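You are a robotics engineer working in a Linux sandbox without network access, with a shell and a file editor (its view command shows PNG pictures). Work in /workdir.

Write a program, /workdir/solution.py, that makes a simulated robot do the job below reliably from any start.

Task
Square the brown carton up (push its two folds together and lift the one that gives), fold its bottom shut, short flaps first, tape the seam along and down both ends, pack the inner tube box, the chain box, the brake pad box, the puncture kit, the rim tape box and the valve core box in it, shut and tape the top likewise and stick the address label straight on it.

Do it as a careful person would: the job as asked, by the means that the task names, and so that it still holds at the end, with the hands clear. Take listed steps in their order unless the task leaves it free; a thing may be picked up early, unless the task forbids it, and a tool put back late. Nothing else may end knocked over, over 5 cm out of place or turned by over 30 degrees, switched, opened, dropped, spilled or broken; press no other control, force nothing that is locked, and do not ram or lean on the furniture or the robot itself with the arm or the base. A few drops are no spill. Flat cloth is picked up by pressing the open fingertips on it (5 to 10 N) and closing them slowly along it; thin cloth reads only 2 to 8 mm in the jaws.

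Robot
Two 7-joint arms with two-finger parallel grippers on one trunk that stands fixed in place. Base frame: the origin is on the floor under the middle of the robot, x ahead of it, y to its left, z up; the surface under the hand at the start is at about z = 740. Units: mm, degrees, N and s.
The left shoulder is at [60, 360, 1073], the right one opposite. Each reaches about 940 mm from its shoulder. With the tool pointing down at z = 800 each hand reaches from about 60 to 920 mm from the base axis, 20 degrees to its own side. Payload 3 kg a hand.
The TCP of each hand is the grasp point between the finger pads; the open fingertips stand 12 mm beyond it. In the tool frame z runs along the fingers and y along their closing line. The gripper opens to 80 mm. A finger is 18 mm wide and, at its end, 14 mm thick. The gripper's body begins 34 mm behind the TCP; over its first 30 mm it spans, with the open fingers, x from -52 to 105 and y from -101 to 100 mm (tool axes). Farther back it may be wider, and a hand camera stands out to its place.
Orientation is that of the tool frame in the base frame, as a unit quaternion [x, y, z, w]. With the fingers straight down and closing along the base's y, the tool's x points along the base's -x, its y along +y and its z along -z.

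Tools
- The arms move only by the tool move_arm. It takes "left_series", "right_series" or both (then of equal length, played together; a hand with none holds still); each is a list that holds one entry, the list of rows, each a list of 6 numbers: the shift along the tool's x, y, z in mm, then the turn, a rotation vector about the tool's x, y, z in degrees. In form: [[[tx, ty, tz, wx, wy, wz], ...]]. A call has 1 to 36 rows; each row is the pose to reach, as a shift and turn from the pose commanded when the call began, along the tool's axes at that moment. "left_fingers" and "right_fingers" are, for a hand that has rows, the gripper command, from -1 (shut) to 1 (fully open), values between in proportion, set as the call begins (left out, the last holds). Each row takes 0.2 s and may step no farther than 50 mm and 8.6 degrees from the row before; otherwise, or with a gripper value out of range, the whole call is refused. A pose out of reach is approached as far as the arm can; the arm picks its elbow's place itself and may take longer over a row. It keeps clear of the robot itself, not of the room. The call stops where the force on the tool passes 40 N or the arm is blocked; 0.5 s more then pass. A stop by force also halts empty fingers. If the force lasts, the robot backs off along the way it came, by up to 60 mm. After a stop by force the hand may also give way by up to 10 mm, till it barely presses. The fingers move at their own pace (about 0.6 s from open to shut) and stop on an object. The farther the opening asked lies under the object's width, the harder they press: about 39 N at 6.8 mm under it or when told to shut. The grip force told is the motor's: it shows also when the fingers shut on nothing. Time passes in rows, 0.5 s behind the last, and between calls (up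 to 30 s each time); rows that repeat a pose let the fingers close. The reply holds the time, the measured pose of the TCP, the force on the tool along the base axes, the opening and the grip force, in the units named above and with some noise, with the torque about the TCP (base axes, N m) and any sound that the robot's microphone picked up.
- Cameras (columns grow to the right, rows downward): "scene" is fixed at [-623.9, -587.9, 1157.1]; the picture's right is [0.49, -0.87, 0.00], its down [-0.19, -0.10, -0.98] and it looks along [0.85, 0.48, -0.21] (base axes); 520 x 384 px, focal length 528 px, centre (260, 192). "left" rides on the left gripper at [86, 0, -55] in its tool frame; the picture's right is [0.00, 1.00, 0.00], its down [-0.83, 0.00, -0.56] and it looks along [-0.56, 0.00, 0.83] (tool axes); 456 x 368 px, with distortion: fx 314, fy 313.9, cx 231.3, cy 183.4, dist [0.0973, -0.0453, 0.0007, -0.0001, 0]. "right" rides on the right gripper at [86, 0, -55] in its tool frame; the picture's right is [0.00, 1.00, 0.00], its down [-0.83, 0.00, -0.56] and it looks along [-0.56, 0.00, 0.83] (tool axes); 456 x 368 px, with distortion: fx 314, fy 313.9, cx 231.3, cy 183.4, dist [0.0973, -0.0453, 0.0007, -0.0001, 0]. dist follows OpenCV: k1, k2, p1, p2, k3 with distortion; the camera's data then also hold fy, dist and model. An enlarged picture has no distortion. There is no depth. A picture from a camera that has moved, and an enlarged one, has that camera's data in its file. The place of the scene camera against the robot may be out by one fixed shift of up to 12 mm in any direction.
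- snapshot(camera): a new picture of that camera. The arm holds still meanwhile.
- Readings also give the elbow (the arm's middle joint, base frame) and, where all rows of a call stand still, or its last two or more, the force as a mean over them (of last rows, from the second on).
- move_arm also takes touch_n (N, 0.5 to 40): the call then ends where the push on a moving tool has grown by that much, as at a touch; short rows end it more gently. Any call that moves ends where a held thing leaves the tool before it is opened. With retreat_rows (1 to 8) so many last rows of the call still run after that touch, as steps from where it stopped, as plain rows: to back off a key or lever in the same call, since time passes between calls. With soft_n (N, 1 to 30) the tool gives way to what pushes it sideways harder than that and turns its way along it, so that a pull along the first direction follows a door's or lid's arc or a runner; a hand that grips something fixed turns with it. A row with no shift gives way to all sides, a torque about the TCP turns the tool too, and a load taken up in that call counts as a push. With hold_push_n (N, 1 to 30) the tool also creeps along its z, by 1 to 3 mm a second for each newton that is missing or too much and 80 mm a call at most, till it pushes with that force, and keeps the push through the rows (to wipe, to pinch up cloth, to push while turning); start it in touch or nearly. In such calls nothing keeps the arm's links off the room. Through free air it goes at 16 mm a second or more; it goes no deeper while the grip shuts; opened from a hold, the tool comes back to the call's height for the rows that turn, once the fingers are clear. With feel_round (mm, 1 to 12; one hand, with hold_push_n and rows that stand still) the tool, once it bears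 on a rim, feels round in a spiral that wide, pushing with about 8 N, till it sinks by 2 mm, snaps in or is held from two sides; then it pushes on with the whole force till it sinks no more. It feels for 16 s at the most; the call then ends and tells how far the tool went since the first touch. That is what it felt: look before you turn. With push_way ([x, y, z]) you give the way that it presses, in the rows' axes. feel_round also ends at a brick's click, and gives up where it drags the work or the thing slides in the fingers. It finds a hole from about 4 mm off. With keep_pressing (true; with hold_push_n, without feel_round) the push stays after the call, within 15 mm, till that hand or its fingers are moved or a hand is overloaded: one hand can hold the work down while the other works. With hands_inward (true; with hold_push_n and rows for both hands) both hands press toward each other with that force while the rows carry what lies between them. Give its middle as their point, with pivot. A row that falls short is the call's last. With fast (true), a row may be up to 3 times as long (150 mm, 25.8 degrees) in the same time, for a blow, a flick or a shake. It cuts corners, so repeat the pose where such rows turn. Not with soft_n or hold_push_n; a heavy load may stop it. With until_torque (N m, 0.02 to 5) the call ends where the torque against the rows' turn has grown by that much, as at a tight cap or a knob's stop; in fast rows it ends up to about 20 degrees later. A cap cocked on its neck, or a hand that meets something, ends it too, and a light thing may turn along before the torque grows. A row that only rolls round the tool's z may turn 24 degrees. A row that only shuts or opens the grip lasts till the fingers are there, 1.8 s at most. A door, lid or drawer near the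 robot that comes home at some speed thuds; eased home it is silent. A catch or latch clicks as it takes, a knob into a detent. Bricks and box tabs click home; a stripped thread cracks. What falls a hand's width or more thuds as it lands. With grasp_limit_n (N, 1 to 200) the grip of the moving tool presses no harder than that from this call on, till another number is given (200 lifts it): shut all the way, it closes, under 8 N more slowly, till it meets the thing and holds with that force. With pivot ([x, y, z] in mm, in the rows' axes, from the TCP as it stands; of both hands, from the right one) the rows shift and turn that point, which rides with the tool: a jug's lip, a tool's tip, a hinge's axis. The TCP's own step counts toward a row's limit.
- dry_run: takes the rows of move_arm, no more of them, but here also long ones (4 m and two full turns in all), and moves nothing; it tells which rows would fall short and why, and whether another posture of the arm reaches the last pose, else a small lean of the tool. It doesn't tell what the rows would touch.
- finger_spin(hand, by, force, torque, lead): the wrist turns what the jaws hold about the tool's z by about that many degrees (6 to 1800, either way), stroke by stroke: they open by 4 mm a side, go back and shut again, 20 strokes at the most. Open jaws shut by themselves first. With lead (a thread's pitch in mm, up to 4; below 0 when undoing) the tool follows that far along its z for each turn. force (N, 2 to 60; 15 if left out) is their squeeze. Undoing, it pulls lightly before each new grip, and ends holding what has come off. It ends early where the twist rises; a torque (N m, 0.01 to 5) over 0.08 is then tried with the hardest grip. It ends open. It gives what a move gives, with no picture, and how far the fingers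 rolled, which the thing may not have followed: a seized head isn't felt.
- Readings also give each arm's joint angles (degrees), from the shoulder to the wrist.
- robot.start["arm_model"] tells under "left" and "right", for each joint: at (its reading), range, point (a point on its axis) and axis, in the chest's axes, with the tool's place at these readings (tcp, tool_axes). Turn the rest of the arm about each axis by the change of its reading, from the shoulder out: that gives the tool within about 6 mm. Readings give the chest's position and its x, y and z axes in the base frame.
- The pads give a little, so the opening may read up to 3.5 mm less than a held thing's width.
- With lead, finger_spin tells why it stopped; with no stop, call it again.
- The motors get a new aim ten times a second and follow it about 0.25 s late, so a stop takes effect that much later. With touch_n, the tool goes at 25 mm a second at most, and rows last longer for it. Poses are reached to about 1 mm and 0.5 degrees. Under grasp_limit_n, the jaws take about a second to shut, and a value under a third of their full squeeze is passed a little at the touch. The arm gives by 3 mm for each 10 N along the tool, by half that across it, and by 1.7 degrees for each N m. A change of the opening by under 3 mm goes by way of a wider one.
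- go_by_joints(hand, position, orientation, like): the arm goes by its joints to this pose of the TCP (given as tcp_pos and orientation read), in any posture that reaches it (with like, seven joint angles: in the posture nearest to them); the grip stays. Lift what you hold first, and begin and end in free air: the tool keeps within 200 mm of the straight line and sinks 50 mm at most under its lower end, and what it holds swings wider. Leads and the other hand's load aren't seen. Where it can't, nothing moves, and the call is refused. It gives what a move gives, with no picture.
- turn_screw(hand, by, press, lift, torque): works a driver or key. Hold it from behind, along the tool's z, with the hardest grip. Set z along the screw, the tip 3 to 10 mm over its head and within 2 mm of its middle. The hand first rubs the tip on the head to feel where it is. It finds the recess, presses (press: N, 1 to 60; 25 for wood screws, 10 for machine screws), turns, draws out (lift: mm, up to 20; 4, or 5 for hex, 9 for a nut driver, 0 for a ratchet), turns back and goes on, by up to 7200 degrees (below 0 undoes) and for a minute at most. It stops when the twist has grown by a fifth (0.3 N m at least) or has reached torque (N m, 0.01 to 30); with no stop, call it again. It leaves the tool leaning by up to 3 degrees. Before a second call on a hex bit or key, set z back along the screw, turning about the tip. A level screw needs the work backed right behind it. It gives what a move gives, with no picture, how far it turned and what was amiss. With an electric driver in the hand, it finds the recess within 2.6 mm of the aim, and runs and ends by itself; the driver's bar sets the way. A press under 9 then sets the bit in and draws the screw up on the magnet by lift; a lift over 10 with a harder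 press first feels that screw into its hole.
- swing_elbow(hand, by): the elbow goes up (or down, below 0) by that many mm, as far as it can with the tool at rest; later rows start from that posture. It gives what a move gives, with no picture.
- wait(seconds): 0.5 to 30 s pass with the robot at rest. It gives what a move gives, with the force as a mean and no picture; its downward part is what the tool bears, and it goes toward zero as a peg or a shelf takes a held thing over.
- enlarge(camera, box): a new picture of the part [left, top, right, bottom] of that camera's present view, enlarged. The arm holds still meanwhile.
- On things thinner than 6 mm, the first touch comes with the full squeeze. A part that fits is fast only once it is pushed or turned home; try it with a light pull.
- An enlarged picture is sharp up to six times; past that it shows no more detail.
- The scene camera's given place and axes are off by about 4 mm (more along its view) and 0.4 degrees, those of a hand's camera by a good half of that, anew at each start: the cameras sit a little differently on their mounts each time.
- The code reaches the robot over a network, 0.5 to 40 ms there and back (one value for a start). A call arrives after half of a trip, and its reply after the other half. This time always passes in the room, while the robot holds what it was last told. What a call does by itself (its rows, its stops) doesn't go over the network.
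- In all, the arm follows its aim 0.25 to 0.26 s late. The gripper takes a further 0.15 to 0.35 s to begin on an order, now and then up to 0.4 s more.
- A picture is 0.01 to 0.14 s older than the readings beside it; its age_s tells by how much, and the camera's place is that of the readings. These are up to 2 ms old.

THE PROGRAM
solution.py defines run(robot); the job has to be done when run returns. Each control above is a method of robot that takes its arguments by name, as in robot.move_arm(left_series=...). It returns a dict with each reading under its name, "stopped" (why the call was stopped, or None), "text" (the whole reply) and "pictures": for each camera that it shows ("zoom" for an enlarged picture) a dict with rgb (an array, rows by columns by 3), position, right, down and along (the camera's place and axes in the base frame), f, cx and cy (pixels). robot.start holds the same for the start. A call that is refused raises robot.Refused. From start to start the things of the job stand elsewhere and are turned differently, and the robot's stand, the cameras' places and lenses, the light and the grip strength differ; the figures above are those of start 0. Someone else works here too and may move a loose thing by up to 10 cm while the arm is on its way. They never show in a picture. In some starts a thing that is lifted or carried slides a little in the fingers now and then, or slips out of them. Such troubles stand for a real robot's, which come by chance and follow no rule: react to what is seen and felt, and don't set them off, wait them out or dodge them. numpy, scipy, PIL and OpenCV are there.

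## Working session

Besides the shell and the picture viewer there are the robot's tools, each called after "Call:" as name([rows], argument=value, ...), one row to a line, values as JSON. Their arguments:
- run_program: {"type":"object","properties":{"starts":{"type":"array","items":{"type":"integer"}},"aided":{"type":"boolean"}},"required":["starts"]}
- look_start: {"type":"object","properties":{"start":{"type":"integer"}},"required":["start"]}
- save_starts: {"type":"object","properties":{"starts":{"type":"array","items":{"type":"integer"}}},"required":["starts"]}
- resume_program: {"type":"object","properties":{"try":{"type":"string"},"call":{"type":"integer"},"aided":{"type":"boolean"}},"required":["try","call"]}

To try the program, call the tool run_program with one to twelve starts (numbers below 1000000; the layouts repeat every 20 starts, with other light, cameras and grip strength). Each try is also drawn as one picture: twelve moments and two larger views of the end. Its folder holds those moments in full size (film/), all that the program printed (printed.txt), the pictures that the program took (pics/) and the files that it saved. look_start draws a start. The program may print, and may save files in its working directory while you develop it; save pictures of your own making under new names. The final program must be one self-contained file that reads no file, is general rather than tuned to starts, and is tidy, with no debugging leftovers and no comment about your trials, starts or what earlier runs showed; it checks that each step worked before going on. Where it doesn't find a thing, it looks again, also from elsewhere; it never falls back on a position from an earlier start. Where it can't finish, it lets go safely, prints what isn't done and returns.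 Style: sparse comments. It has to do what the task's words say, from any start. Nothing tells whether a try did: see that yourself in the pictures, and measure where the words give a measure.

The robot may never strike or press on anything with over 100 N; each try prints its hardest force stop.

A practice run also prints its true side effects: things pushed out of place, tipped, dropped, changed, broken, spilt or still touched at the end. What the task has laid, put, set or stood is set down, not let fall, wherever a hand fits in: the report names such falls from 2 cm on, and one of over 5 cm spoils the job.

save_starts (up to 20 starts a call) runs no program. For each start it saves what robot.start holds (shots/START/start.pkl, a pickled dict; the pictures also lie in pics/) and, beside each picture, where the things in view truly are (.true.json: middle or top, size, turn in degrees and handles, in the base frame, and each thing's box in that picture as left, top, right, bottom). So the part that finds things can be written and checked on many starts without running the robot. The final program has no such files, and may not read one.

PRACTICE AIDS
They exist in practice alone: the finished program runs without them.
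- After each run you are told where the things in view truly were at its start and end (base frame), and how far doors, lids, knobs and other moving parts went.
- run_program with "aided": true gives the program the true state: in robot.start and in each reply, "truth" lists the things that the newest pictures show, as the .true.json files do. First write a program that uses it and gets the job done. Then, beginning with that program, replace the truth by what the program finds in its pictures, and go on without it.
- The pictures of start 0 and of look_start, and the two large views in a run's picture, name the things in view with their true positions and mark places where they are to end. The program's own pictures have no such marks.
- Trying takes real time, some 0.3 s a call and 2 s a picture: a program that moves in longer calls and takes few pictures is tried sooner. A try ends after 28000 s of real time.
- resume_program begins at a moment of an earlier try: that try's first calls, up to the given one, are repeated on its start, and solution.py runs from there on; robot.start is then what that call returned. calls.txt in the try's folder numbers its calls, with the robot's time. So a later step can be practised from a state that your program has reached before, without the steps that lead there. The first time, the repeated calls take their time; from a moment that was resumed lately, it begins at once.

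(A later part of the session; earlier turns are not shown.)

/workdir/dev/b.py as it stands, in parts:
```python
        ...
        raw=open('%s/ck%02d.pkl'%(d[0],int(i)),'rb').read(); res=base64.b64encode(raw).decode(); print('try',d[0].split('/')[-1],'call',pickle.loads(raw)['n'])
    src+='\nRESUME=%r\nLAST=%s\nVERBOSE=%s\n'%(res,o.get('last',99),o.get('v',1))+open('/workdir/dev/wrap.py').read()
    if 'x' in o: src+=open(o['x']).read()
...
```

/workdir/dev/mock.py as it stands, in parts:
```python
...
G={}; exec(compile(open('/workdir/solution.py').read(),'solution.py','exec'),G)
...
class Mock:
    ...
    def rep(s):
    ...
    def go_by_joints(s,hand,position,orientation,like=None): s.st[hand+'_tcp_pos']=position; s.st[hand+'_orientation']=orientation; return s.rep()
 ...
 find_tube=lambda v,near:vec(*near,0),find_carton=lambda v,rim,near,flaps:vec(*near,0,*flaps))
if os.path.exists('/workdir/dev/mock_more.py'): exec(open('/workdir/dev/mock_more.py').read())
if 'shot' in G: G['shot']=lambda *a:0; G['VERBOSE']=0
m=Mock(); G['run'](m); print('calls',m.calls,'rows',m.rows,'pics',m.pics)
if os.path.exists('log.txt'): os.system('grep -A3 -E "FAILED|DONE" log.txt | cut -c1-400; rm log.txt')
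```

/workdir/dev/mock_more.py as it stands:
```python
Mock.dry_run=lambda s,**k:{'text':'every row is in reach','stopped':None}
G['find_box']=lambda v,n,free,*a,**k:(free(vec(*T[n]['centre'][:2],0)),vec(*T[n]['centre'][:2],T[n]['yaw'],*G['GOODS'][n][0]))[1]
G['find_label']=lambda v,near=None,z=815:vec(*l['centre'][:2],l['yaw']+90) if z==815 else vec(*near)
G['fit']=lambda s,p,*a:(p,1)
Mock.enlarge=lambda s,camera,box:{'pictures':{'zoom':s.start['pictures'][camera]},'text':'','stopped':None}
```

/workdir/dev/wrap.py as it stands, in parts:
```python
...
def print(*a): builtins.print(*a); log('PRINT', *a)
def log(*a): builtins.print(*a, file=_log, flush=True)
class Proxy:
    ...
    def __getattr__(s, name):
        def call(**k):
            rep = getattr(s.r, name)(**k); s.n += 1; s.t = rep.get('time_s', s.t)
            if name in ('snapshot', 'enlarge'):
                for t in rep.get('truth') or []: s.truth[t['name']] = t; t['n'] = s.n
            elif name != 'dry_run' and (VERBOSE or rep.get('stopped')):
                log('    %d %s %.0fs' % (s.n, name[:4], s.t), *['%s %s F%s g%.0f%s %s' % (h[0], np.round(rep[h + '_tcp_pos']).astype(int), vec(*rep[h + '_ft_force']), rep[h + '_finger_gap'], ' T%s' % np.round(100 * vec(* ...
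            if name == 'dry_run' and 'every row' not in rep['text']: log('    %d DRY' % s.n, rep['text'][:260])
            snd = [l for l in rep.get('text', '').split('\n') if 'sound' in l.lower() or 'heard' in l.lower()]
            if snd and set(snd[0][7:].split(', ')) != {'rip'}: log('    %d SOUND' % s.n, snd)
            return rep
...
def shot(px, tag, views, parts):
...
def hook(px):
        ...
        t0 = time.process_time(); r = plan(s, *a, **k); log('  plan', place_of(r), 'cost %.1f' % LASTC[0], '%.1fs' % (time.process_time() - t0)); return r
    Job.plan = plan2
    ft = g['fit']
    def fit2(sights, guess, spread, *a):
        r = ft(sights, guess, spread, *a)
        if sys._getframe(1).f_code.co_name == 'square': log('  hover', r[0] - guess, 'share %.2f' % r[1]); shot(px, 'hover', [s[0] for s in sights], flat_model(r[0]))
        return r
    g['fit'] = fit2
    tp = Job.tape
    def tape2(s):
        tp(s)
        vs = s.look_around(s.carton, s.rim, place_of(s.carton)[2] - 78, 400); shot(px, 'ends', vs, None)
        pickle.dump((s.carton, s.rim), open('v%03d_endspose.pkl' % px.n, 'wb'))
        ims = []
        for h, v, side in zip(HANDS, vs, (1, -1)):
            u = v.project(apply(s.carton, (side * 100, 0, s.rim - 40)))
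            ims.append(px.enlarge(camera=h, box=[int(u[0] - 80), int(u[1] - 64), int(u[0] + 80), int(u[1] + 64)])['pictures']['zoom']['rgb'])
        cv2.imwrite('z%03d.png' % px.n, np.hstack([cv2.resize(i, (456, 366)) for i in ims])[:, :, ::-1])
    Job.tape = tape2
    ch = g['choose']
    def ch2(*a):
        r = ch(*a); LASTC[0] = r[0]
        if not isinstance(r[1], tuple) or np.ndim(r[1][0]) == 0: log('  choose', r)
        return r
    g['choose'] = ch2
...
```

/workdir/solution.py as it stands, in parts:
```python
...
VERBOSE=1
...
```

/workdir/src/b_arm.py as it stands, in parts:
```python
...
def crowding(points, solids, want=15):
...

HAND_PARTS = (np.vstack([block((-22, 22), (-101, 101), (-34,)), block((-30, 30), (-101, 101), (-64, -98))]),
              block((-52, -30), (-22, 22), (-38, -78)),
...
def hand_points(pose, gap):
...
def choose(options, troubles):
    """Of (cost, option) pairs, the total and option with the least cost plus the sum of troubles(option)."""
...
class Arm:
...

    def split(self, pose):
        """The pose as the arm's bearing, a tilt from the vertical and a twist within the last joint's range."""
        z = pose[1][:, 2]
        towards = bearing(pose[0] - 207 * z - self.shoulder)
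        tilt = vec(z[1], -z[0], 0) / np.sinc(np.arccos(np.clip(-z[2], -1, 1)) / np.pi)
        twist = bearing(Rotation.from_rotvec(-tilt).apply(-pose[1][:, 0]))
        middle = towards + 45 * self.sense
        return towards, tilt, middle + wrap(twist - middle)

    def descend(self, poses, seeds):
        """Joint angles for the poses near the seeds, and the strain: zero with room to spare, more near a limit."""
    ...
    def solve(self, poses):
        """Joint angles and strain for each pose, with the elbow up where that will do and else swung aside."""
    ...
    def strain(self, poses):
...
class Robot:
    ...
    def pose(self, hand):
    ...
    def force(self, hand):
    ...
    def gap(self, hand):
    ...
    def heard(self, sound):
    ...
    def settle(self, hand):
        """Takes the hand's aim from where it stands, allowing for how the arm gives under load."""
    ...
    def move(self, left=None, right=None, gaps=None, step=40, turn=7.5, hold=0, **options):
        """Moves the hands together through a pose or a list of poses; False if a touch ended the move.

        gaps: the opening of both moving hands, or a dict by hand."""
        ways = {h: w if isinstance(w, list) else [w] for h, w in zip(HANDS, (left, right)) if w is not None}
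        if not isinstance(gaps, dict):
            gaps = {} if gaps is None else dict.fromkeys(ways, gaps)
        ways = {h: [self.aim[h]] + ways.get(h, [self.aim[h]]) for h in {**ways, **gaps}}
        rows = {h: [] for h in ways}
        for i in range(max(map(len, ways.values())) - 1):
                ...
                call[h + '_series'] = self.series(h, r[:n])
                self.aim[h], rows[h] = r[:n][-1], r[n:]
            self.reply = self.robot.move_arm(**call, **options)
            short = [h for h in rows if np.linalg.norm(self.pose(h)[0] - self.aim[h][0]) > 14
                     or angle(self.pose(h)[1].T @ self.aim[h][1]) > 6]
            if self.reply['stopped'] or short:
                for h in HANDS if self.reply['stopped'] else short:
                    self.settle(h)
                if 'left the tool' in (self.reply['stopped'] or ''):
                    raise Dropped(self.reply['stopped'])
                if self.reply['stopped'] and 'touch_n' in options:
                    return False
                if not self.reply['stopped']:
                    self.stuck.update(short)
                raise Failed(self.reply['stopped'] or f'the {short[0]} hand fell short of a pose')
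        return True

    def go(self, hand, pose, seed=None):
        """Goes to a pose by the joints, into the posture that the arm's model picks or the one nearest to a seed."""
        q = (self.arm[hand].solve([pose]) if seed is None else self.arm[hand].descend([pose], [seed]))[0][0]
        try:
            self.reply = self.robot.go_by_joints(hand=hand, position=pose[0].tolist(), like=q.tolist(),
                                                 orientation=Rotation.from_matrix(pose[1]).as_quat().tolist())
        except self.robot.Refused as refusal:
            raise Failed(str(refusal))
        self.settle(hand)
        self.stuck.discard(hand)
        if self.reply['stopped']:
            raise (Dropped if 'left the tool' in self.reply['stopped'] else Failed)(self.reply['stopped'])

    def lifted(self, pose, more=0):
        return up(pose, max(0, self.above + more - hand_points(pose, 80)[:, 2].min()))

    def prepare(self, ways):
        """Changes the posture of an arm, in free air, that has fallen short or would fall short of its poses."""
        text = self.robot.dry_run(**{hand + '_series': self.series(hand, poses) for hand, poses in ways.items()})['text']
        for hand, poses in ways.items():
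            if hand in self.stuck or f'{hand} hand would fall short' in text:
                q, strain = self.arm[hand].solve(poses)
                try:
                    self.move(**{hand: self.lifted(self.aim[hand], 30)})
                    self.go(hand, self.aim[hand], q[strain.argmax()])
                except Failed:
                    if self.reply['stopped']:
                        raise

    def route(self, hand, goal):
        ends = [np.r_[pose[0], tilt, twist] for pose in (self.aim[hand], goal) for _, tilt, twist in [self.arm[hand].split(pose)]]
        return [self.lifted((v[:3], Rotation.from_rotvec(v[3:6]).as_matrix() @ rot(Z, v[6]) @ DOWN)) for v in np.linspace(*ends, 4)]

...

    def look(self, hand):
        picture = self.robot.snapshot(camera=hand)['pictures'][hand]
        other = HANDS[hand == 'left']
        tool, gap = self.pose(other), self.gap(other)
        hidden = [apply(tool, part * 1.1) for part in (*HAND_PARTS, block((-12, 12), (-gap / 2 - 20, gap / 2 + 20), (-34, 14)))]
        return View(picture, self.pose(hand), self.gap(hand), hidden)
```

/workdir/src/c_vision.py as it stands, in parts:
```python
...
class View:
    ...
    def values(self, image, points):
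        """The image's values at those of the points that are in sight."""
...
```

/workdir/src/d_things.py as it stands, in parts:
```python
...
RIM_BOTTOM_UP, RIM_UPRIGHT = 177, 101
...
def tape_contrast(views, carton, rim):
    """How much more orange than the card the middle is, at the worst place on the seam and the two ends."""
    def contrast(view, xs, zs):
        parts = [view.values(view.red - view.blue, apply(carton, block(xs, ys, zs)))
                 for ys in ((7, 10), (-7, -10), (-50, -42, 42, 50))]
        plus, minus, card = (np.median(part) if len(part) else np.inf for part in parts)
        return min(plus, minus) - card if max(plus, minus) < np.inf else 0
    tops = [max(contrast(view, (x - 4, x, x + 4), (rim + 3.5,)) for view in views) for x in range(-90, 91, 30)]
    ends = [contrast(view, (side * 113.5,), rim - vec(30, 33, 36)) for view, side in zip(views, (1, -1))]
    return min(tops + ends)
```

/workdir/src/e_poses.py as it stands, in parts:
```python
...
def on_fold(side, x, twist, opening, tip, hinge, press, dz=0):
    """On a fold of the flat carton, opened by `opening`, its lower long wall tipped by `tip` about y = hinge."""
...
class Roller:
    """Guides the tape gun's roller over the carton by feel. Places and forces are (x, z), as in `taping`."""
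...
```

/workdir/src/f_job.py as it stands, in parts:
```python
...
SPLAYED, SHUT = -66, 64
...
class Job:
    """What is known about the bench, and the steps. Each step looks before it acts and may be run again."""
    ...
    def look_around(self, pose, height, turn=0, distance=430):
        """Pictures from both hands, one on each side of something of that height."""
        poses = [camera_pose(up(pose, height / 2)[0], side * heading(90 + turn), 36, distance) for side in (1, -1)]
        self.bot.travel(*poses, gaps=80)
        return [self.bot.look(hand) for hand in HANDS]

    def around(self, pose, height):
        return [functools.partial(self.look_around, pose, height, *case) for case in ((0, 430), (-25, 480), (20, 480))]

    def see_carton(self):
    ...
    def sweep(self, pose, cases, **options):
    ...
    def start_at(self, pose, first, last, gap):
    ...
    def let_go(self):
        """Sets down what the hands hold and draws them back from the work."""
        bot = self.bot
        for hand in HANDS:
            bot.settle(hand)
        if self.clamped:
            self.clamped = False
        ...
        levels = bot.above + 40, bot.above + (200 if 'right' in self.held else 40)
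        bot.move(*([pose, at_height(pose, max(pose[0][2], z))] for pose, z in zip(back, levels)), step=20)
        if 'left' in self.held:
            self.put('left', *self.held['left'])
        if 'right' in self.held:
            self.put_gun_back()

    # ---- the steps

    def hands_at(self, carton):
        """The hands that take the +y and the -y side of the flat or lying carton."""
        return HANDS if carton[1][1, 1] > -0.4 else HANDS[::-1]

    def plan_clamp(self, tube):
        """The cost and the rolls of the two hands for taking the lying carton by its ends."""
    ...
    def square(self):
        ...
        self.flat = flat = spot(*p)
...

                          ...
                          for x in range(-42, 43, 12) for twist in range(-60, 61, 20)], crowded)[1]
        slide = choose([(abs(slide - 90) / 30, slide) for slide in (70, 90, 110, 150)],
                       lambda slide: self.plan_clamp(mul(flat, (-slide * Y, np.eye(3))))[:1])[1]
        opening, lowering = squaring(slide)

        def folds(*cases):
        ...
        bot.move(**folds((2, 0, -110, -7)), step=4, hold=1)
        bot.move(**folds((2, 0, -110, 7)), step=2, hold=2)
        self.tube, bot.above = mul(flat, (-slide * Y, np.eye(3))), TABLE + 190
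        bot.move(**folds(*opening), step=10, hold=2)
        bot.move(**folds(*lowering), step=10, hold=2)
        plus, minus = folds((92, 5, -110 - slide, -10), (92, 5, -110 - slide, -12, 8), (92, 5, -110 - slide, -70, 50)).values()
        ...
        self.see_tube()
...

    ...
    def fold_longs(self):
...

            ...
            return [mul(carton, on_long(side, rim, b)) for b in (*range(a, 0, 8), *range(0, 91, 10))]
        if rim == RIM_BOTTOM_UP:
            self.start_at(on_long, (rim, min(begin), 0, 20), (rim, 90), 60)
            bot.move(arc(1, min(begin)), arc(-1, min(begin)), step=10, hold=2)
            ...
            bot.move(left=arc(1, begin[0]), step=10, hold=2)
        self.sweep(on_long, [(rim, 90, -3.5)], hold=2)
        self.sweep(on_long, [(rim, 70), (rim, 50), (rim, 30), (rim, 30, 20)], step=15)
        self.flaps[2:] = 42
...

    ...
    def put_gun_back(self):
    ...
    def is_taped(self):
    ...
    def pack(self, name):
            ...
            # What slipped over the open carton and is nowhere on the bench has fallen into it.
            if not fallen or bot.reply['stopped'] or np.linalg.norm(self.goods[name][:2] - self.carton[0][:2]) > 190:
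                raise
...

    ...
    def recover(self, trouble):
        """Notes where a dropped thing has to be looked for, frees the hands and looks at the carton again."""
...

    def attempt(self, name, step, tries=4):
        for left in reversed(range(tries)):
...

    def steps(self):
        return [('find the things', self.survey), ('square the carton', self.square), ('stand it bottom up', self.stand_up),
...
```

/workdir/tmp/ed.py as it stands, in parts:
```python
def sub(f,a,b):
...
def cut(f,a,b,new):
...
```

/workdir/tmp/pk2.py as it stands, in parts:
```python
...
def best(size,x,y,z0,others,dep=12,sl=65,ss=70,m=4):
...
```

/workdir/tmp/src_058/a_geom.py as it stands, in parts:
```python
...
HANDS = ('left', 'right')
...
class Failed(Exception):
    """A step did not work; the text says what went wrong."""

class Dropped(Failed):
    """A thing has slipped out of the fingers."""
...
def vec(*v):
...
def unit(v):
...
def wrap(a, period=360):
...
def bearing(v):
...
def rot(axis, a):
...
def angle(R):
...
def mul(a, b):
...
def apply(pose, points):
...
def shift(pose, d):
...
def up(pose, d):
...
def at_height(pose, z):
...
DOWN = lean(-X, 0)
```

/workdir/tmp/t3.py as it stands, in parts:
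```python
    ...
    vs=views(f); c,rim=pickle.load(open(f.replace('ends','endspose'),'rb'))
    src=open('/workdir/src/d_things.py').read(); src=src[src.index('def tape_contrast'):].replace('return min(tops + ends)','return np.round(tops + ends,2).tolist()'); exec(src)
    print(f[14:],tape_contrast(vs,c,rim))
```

```bash
cd /workdir && python3 - <<'E'
exec(open('tmp/ed.py').read())
sub('d_things.py','rim - vec(30, 33, 36)','rim - vec(25, 28, 31)')
sub('f_job.py','''            self.put_gun_back()
            self.see_carton()
            if min(self.flaps[2:]) < SHUT or not self.is_taped():
                raise Failed('the tape does not run along the seam and down both ends')
        self.put_gun_back()
''','''            self.put_gun_back()
            if not self.is_taped():
                raise Failed('the tape does not run along the seam and down both ends')
        self.put_gun_back()
        self.see_carton()
        if min(self.flaps[2:]) < SHUT:
            raise Failed('the tape does not hold the flaps shut')
''')
sub('f_job.py','''        if rim == RIM_BOTTOM_UP:
            self.start_at(on_long''','''        if rim == RIM_BOTTOM_UP or min(self.flaps[2:]) > 15:
            self.start_at(on_long''')
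sub('f_job.py','''        self.sweep(on_long, [(rim, 90, -3.5)], hold=2)
''','''        # A crease that was bent outward before needs longer to set.
        self.sweep(on_long, [(rim, 90, -3.5)], hold=2 if rim == RIM_BOTTOM_UP else 30)
''')
# --- Short
sub('a_geom.py','''class Dropped(Failed):''','''class Short(Failed):
    """An arm does not reach a pose."""


class Dropped(Failed):''')
cut('b_arm.py','''                if 'left the tool' in (self.reply['stopped'] or ''):''','    def lifted(','''                if not self.reply['stopped']:
                    self.stuck.update(short)
                    raise Short(f'the {short[0]} hand fell short of a pose')
                if 'touch_n' in options and 'left the tool' not in self.reply['stopped']:
                    return
                self.check()

    def check(self):
        if self.reply['stopped']:
            raise (Dropped if 'left the tool' in self.reply['stopped'] else Failed)(self.reply['stopped'])

    def go(self, hand, pose, seed=None):
        """Goes to a pose by the joints, into the posture that the arm's model picks or the one nearest to a seed."""
        q = (self.arm[hand].solve([pose]) if seed is None else self.arm[hand].descend([pose], [seed]))[0][0]
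        try:
            self.reply = self.robot.go_by_joints(hand=hand, position=pose[0].tolist(), like=q.tolist(),
                                                 orientation=Rotation.from_matrix(pose[1]).as_quat().tolist())
        except self.robot.Refused as refusal:
            raise Short(str(refusal))
        self.settle(hand)
        self.stuck.discard(hand)
        self.check()

    def raise_elbow(self, hand):
        """Undoes the sideways drift that an elbow gathers over many moves."""
        if abs(self.reply[hand + '_joint angles'][2]) > 22:
            with contextlib.suppress(self.robot.Refused):
                self.reply = self.robot.swing_elbow(hand=hand, by=300)
            self.settle(hand)

''')
sub('b_arm.py','''list of poses; False if a touch ended the move.''','''list of poses.''')
sub('b_arm.py','''                try:
                    self.move(**{hand: self.lifted(self.aim[hand], 30)})
                    self.go(hand, self.aim[hand], q[strain.argmax()])
                except Failed:
                    if self.reply['stopped']:
                        raise
''','''                with contextlib.suppress(Short):
                    self.move(**{hand: self.lifted(self.aim[hand], 30)})
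                    self.go(hand, self.aim[hand], q[strain.argmax()])
''')
cut('b_arm.py','    def route(self, hand, goal):','    def look(','''    def routes(self, goals):
        """By hand, poses on the way to its goal that keep every part of it over the level `above`."""
        ways = {}
        for hand, goal in goals.items():
            ends = [np.r_[pose[0], tilt, twist] for pose in (self.aim[hand], goal) for _, tilt, twist in [self.arm[hand].split(pose)]]
            ways[hand] = [self.lifted((v[:3], Rotation.from_rotvec(v[3:6]).as_matrix() @ rot(Z, v[6]) @ DOWN))
                          for v in np.linspace(*ends, 4)]
        if len(ways) == 2 and max(angle(way[0][1].T @ way[-1][1]) for way in ways.values()) > 20:
            # The hands turn only while they are well apart.
            apart = [(apply(a, -70 * Z) - apply(b, -70 * Z)) * (1, 1, 0) for a, b in zip(*ways.values())]
            push = [unit(d) * max(0, 320 - np.linalg.norm(d)) / 2 for d in apart]
            ways = {hand: [way[0], *(shift(pose, side * d) for pose, d in zip(way, push)), way[-1]]
                    for (hand, way), side in zip(ways.items(), (1, -1))}
        for k in range(1, len(ways[hand]) - 1):
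            ahead = max(self.arm[hand].cramped(way[k]) for hand, way in ways.items())
            for way in ways.values():
                way[k] = shift(way[k], ahead * X)
        return ways

    def travel(self, left=None, right=None, gaps=None, then=None):
        """Moves the hands through free air: up, across and down.

        then: by hand, equally many poses that have to be reached afterwards."""
        goals = {hand: goal for hand, goal in zip(HANDS, (left, right)) if goal is not None}
        for hand in goals:
            self.settle(hand)
        if any(np.hypot(*(goal[0] - self.aim[hand][0])[:2]) > 25 or angle(self.aim[hand][1].T @ goal[1]) > 10
               for hand, goal in goals.items()):
            ways = self.routes(goals)
            try:
                self.move(**ways, gaps=gaps, step=48, turn=8.4)
            except Short:
                for hand, way in ways.items():
                    self.go(hand, up(way[-2], 60), self.arm[hand].solve(way[-1:])[0][0])
                self.move(**{hand: way[-1] for hand, way in ways.items()}, gaps=gaps)
            gaps = None
        if then:
            self.prepare({hand: [goals[hand], *poses] for hand, poses in then.items()})
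        if gaps is not None or any(np.linalg.norm(goal[0] - self.aim[hand][0]) > 0.5 for hand, goal in goals.items()):
            self.move(**goals, gaps=gaps)

''')
sub('b_arm.py','''    def split(self, pose):''','''    def cramped(self, pose):
        """How far the pose has to move ahead for the wrist to keep its distance from the shoulder."""
        x, y, z = apply(pose, WRIST) - self.shoulder
        return max(0, np.sqrt(max(0, 330 ** 2 - y ** 2 - z ** 2)) - x)

    def split(self, pose):''')
sub('b_arm.py','bearing(pose[0] - 207 * z - self.shoulder)','bearing(apply(pose, WRIST) - self.shoulder)')
sub('b_arm.py','HAND_PARTS = (','WRIST = vec(0, 0, -207)\nHAND_PARTS = (')
sub('f_job.py','''        self.bot.travel(*poses, gaps=80)
        return [self.bot.look(hand) for hand in HANDS]
''','''        self.bot.travel(*poses, gaps=80)
        for hand in HANDS:
            self.bot.raise_elbow(hand)
        return [self.bot.look(hand) for hand in HANDS]
''')
sub('f_job.py','''        bot.move(*([pose, at_height(pose, max(pose[0][2], z))] for pose, z in zip(back, levels)), step=20)
''','''        for hand, pose, z in zip(HANDS[::-1], back[::-1], levels[::-1]):
            with contextlib.suppress(Short):
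                bot.move(**{hand: [pose, at_height(pose, max(pose[0][2], z))]}, step=20)
''')
sub('f_job.py',"if not fallen or bot.reply['stopped'] or","if not fallen or bot.reply['stopped'] or")
cut('f_job.py','    def attempt(self','    def steps(','''    def attempt(self, name, step, tries=5):
        trouble = None
        for _ in range(tries):
            try:
                if trouble:
                    self.recover(trouble)
                return step()
            except Failed as new:
                trouble = new
                print(f'{name}: {trouble}')
        with contextlib.suppress(Failed):
            self.recover(trouble)
        raise trouble

''')
# --- square
sub('f_job.py','''        slide = choose([(abs(slide - 90) / 30, slide) for slide in (70, 90, 110, 150)],
                       lambda slide: self.plan_clamp(mul(flat, (-slide * Y, np.eye(3))))[:1])[1]
''','''
        def cramped(slide):
            yield crowding(hand_points(mul(flat, on_fold(1, *touches, 92, 5, -110 - slide, -10)), 40), solids)
            yield self.plan_clamp(mul(flat, (-slide * Y, np.eye(3))))[0]
        slide = choose([(abs(slide - 90) / 30, slide) for slide in (70, 90, 110, 130, 150)], cramped)[1]
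''')
sub('f_job.py','''        bot.move(**folds((2, 0, -110, 7)), step=2, hold=2)
''','''        bot.move(**folds((2, 0, -110, 7)), step=2, hold=2)
        if min(side * bot.force(hand) @ flat[1][:, 1] for hand, side in zip(hands, (1, -1))) < 4:
            raise Failed('the fingers do not bear on the two folds')
''')
s=open('dev/wrap.py').read()
i=s.index("    tp = Job.tape"); j=s.index("    ch = g['choose']")
s=s[:i]+"""    tc = g['tape_contrast']
    def tc2(vs, c, rim):
        r = tc(vs, c, rim); log('  %d tape_contrast %.2f' % (px.n, r)); shot(px, 'ends', vs, None); pickle.dump((c, rim), open('v%03d_endspose.pkl' % px.n, 'wb')); return r
    g['tape_contrast'] = tc2
    rg = Roller.go
    def rg2(s, *a, **k):
        rg(s, *a, **k); log('  R %d' % px.n, '%.0f,%.0f t%d n%.0f F%.1f,%.1f g%.0f' % (*s.at, s.tilt, s.normal, *s.push, s.bot.gap('right')), 'SNAP' * s.bot.heard('snap'))
    Roller.go = rg2
"""+s[j:]
s=s.replace("if VERBOSE > 1 or rep.get('stopped') else '') for h","if VERBOSE > 1 or rep.get('stopped') or name != 'move_arm' or len(k.get(h + '_series', [[]])[0]) > 9 else '') for h")
open('dev/wrap.py','w').write(s)
open('dev/mock_more.py','a').write('''
Mock.swing_elbow=lambda s,**k:s.rep()
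G['tape_contrast']=lambda *a:0.5
def _rep(s,old=Mock.rep):
    r=old(s); fr=sys._getframe(); r['right_torque']=[0,0,0]
    while fr:
        if fr.f_code.co_name=='go' and 'x' in fr.f_locals and 'tilt' in fr.f_locals:
            ro=fr.f_locals['self']; p=ro.at; t=ro.tilt; a=vec(G['sin'](t),-G['cos'](t)); b=vec(G['cos'](t),G['sin'](t))
            p=p+SLIDE*a-vec(OFF,0); C=0.33*np.outer(a,a)+1.5*np.outer(b,b); F=np.zeros(2)
            for _ in range(200):
                q=p+C@F; best=None
                for hx,top in ((113.5,-0.5),(108,3.5)):
                    d=q-vec(np.clip(q[0],-hx,hx),min(q[1],top)); L=np.linalg.norm(d)
                    if best is None or L<best[0]: best=L,d/max(L,1e-6)
                L,n=best; f=max(0,np.linalg.norm(F)+0.3*(12-L)); F=0.7*F+0.3*f*n
            if np.linalg.norm(F)>0.5: F=F-1.0*vec(-n[1],n[0])
            F3=ro.carton[1]@vec(F[0],0,F[1]); hand=np.array(r['right_tcp_pos']),Rot.from_quat(r['right_orientation']).as_matrix(); gun=G['mul'](hand,G['inv'](G['GUN_GRIP']))
            r['right_torque']=list((np.cross(gun[0]+SLIDE*gun[1][:,0]-hand[0],F3)-np.cross(gun[1]@G['GUN_MIDDLE'],G['GUN_WEIGHT']))/1000+np.random.randn(3)*0.03)
            r['right_ft_force']=list(F3-G['GUN_WEIGHT']+np.random.randn(3)*0.6)
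        fr=fr.f_back
    return r
SLIDE=float(os.environ.get('SLIDE',0)); OFF=float(os.environ.get('OFF',0))
Mock.rep=_rep
''')
s=open('dev/mock.py').read()
s=s.replace("""os.system('grep -A3 -E "FAILED|DONE" log.txt | cut -c1-400; rm log.txt')""","""os.system('grep -A3 -E "FAILED|DONE" log.txt | cut -c1-400; mv log.txt last.txt')""")
open('dev/mock.py','w').write(s)
E
sed -n '/def move/,/def check/p' src/b_arm.py | tail -22; python3 dev/b.py && python3 dev/mock.py 3; grep '^  R' /tmp/mock/last.txt | head -62 | cut -c7- | tr '\n' '|'
```

```text
                rows[h] += [between(a, b, (k + 1) / n) for k in range(n)]
        rows = {h: r + r[-1:] * hold for h, r in rows.items()}
        while any(rows.values()):
            n = min([k for h, r in rows.items() for k, (_, R) in enumerate(r) if angle(self.aim[h][1].T @ R) > 170] + [36])
            call = {h + '_fingers': float(np.clip(gap / 40 - 1, -1, 1)) for h, gap in gaps.items()}
            for h, r in rows.items():
                call[h + '_series'] = self.series(h, r[:n])
                self.aim[h], rows[h] = r[:n][-1], r[n:]
            self.reply = self.robot.move_arm(**call, **options)
            short = [h for h in rows if np.linalg.norm(self.pose(h)[0] - self.aim[h][0]) > 14
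                     or angle(self.pose(h)[1].T @ self.aim[h][1]) > 6]
            if self.reply['stopped'] or short:
                for h in HANDS if self.reply['stopped'] else short:
                    self.settle(h)
                if not self.reply['stopped']:
                    self.stuck.update(short)
                    raise Short(f'the {short[0]} hand fell short of a pose')
                if 'touch_n' in options and 'left the tool' not in self.reply['stopped']:
                    return
                self.check()

    def check(self):
DONE 432 0.0
end 
calls 350 rows 2269 pics 58
 142,-43 t0 n0 F-0.1,0.8 g22 | 134,-43 t0 n0 F-0.1,0.2 g22 | 131,-43 t0 n0 F-0.1,-0.9 g22 | 128,-43 t0 n0 F0.1,0.3 g22 | 125,-43 t0 n0 F0.7,0.9 g22 | 122,-43 t0 n0 F2.5,-0.7 g22 | 119,-43 t0 n0 F4.2,-1.2 g22 | 118,-43 t0 n0 F5.1,-1.5 g22 | 119,-34 t0 n0 F4.3,-0.6 g22 | 118,-25 t0 n0 F5.0,0.1 g22 | 119,-16 t0 n0 F4.4,-0.6 g22 | 119,-12 t0 n0 F4.1,-0.7 g22 | 118,-8 t0 n0 F4.8,-1.0 g22 |0 119,-4 t0 n0 F4.4,-0.3 g22 |1 118,-0 t0 n4 F4.8,-0.4 g22 |2 118,4 t0 n3 F4.2,-0.2 g22 |3 118,8 t0 n6 F3.2,2.6 g22 |4 115,11 t0 n36 F2.0,0.4 g22 |5 111,14 t0 n20 F2.1,2.7 g22 |6 107,16 t0 n50 F-0.0,0.8 g22 |7 103,15 t0 n80 F1.3,1.6 g22 |8 99,16 t0 n60 F-0.1,0.6 g22 |9 90,14 t0 n90 F1.0,5.8 g22 |0 81,13 t0 n90 F0.9,6.6 g22 |1 72,13 t0 n90 F0.6,7.3 g22 |4 40,12 t0 n90 F1.2,9.0 g22 |5 0,13 t10 n90 F1.0,8.7 g22 |6 -35,13 t25 n90 F1.1,4.7 g22 |7 -65,11 t42 n90 F0.9,5.3 g22 |8 -90,9 t56 n90 F0.3,5.9 g22 |9 -95,9 t56 n90 F0.6,5.9 g22 |0 -100,10 t56 n93 F1.3,4.5 g22 |1 -105,9 t56 n90 F1.2,5.4 g22 |2 -110,10 t56 n90 F-0.3,6.0 g22 |3 -115,10 t56 n100 F-2.6,5.3 g22 |4 -119,7 t56 n124 F-0.1,3.2 g22 |5 -124,5 t56 n101 F-0.4,0.4 g22 |6 -127,0 t56 n131 F0.4,-0.4 g22 |7 -127,-5 t56 n161 F-0.4,0.4 g22 |8 -124,-10 t56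 n180 F-2.4,1.0 g22 |9 -124,-15 t56 n165 F-2.3,1.4 g22 |0 -125,-20 t56 n157 F-0.0,0.3 g22 |1 -123,-28 t56 n180 F-4.5,1.5 g22 |2 -123,-36 t56 n180 F-4.0,0.9 g22 |3 -122,-44 t56 n180 F-4.3,1.0 g22 |4 -122,-52 t56 n180 F-5.2,2.0 g22 |5 -123,-60 t56 n180 F-3.4,0.3 g22 |6 -122,-60 t48 n180 F-4.8,1.4 g22 |7 -122,-60 t44 n180 F-4.7,1.7 g22 |8 -121,-60 t40 n180 F-3.6,0.6 g22 |9 -120,-60 t36 n180 F-4.5,0.5 g22 |0 -120,-60 t32 n180 F-5.0,0.9 g22 |1 -120,-60 t28 n180 F-4.8,0.8 g22 |2 -119,-60 t24 n180 F-4.7,0.5 g22 |3 -119,-60 t20 n180 F-5.1,2.0 g22 |4 -144,-60 t20 n180 F0.3,0.1 g22 |5 -165,83 t20 n180 F0.1,0.1 g22 |7 142,-43 t0 n0 F-0.1,-0.1 g22 |8 134,-43 t0 n0 F0.0,-0.1 g22 |9 131,-43 t0 n0 F-0.1,-0.2 g22 |0 128,-43 t0 n0 F0.1,-0.1 g22 |1 125,-43 t0 n0 F0.2,-0.3 g22 |
```

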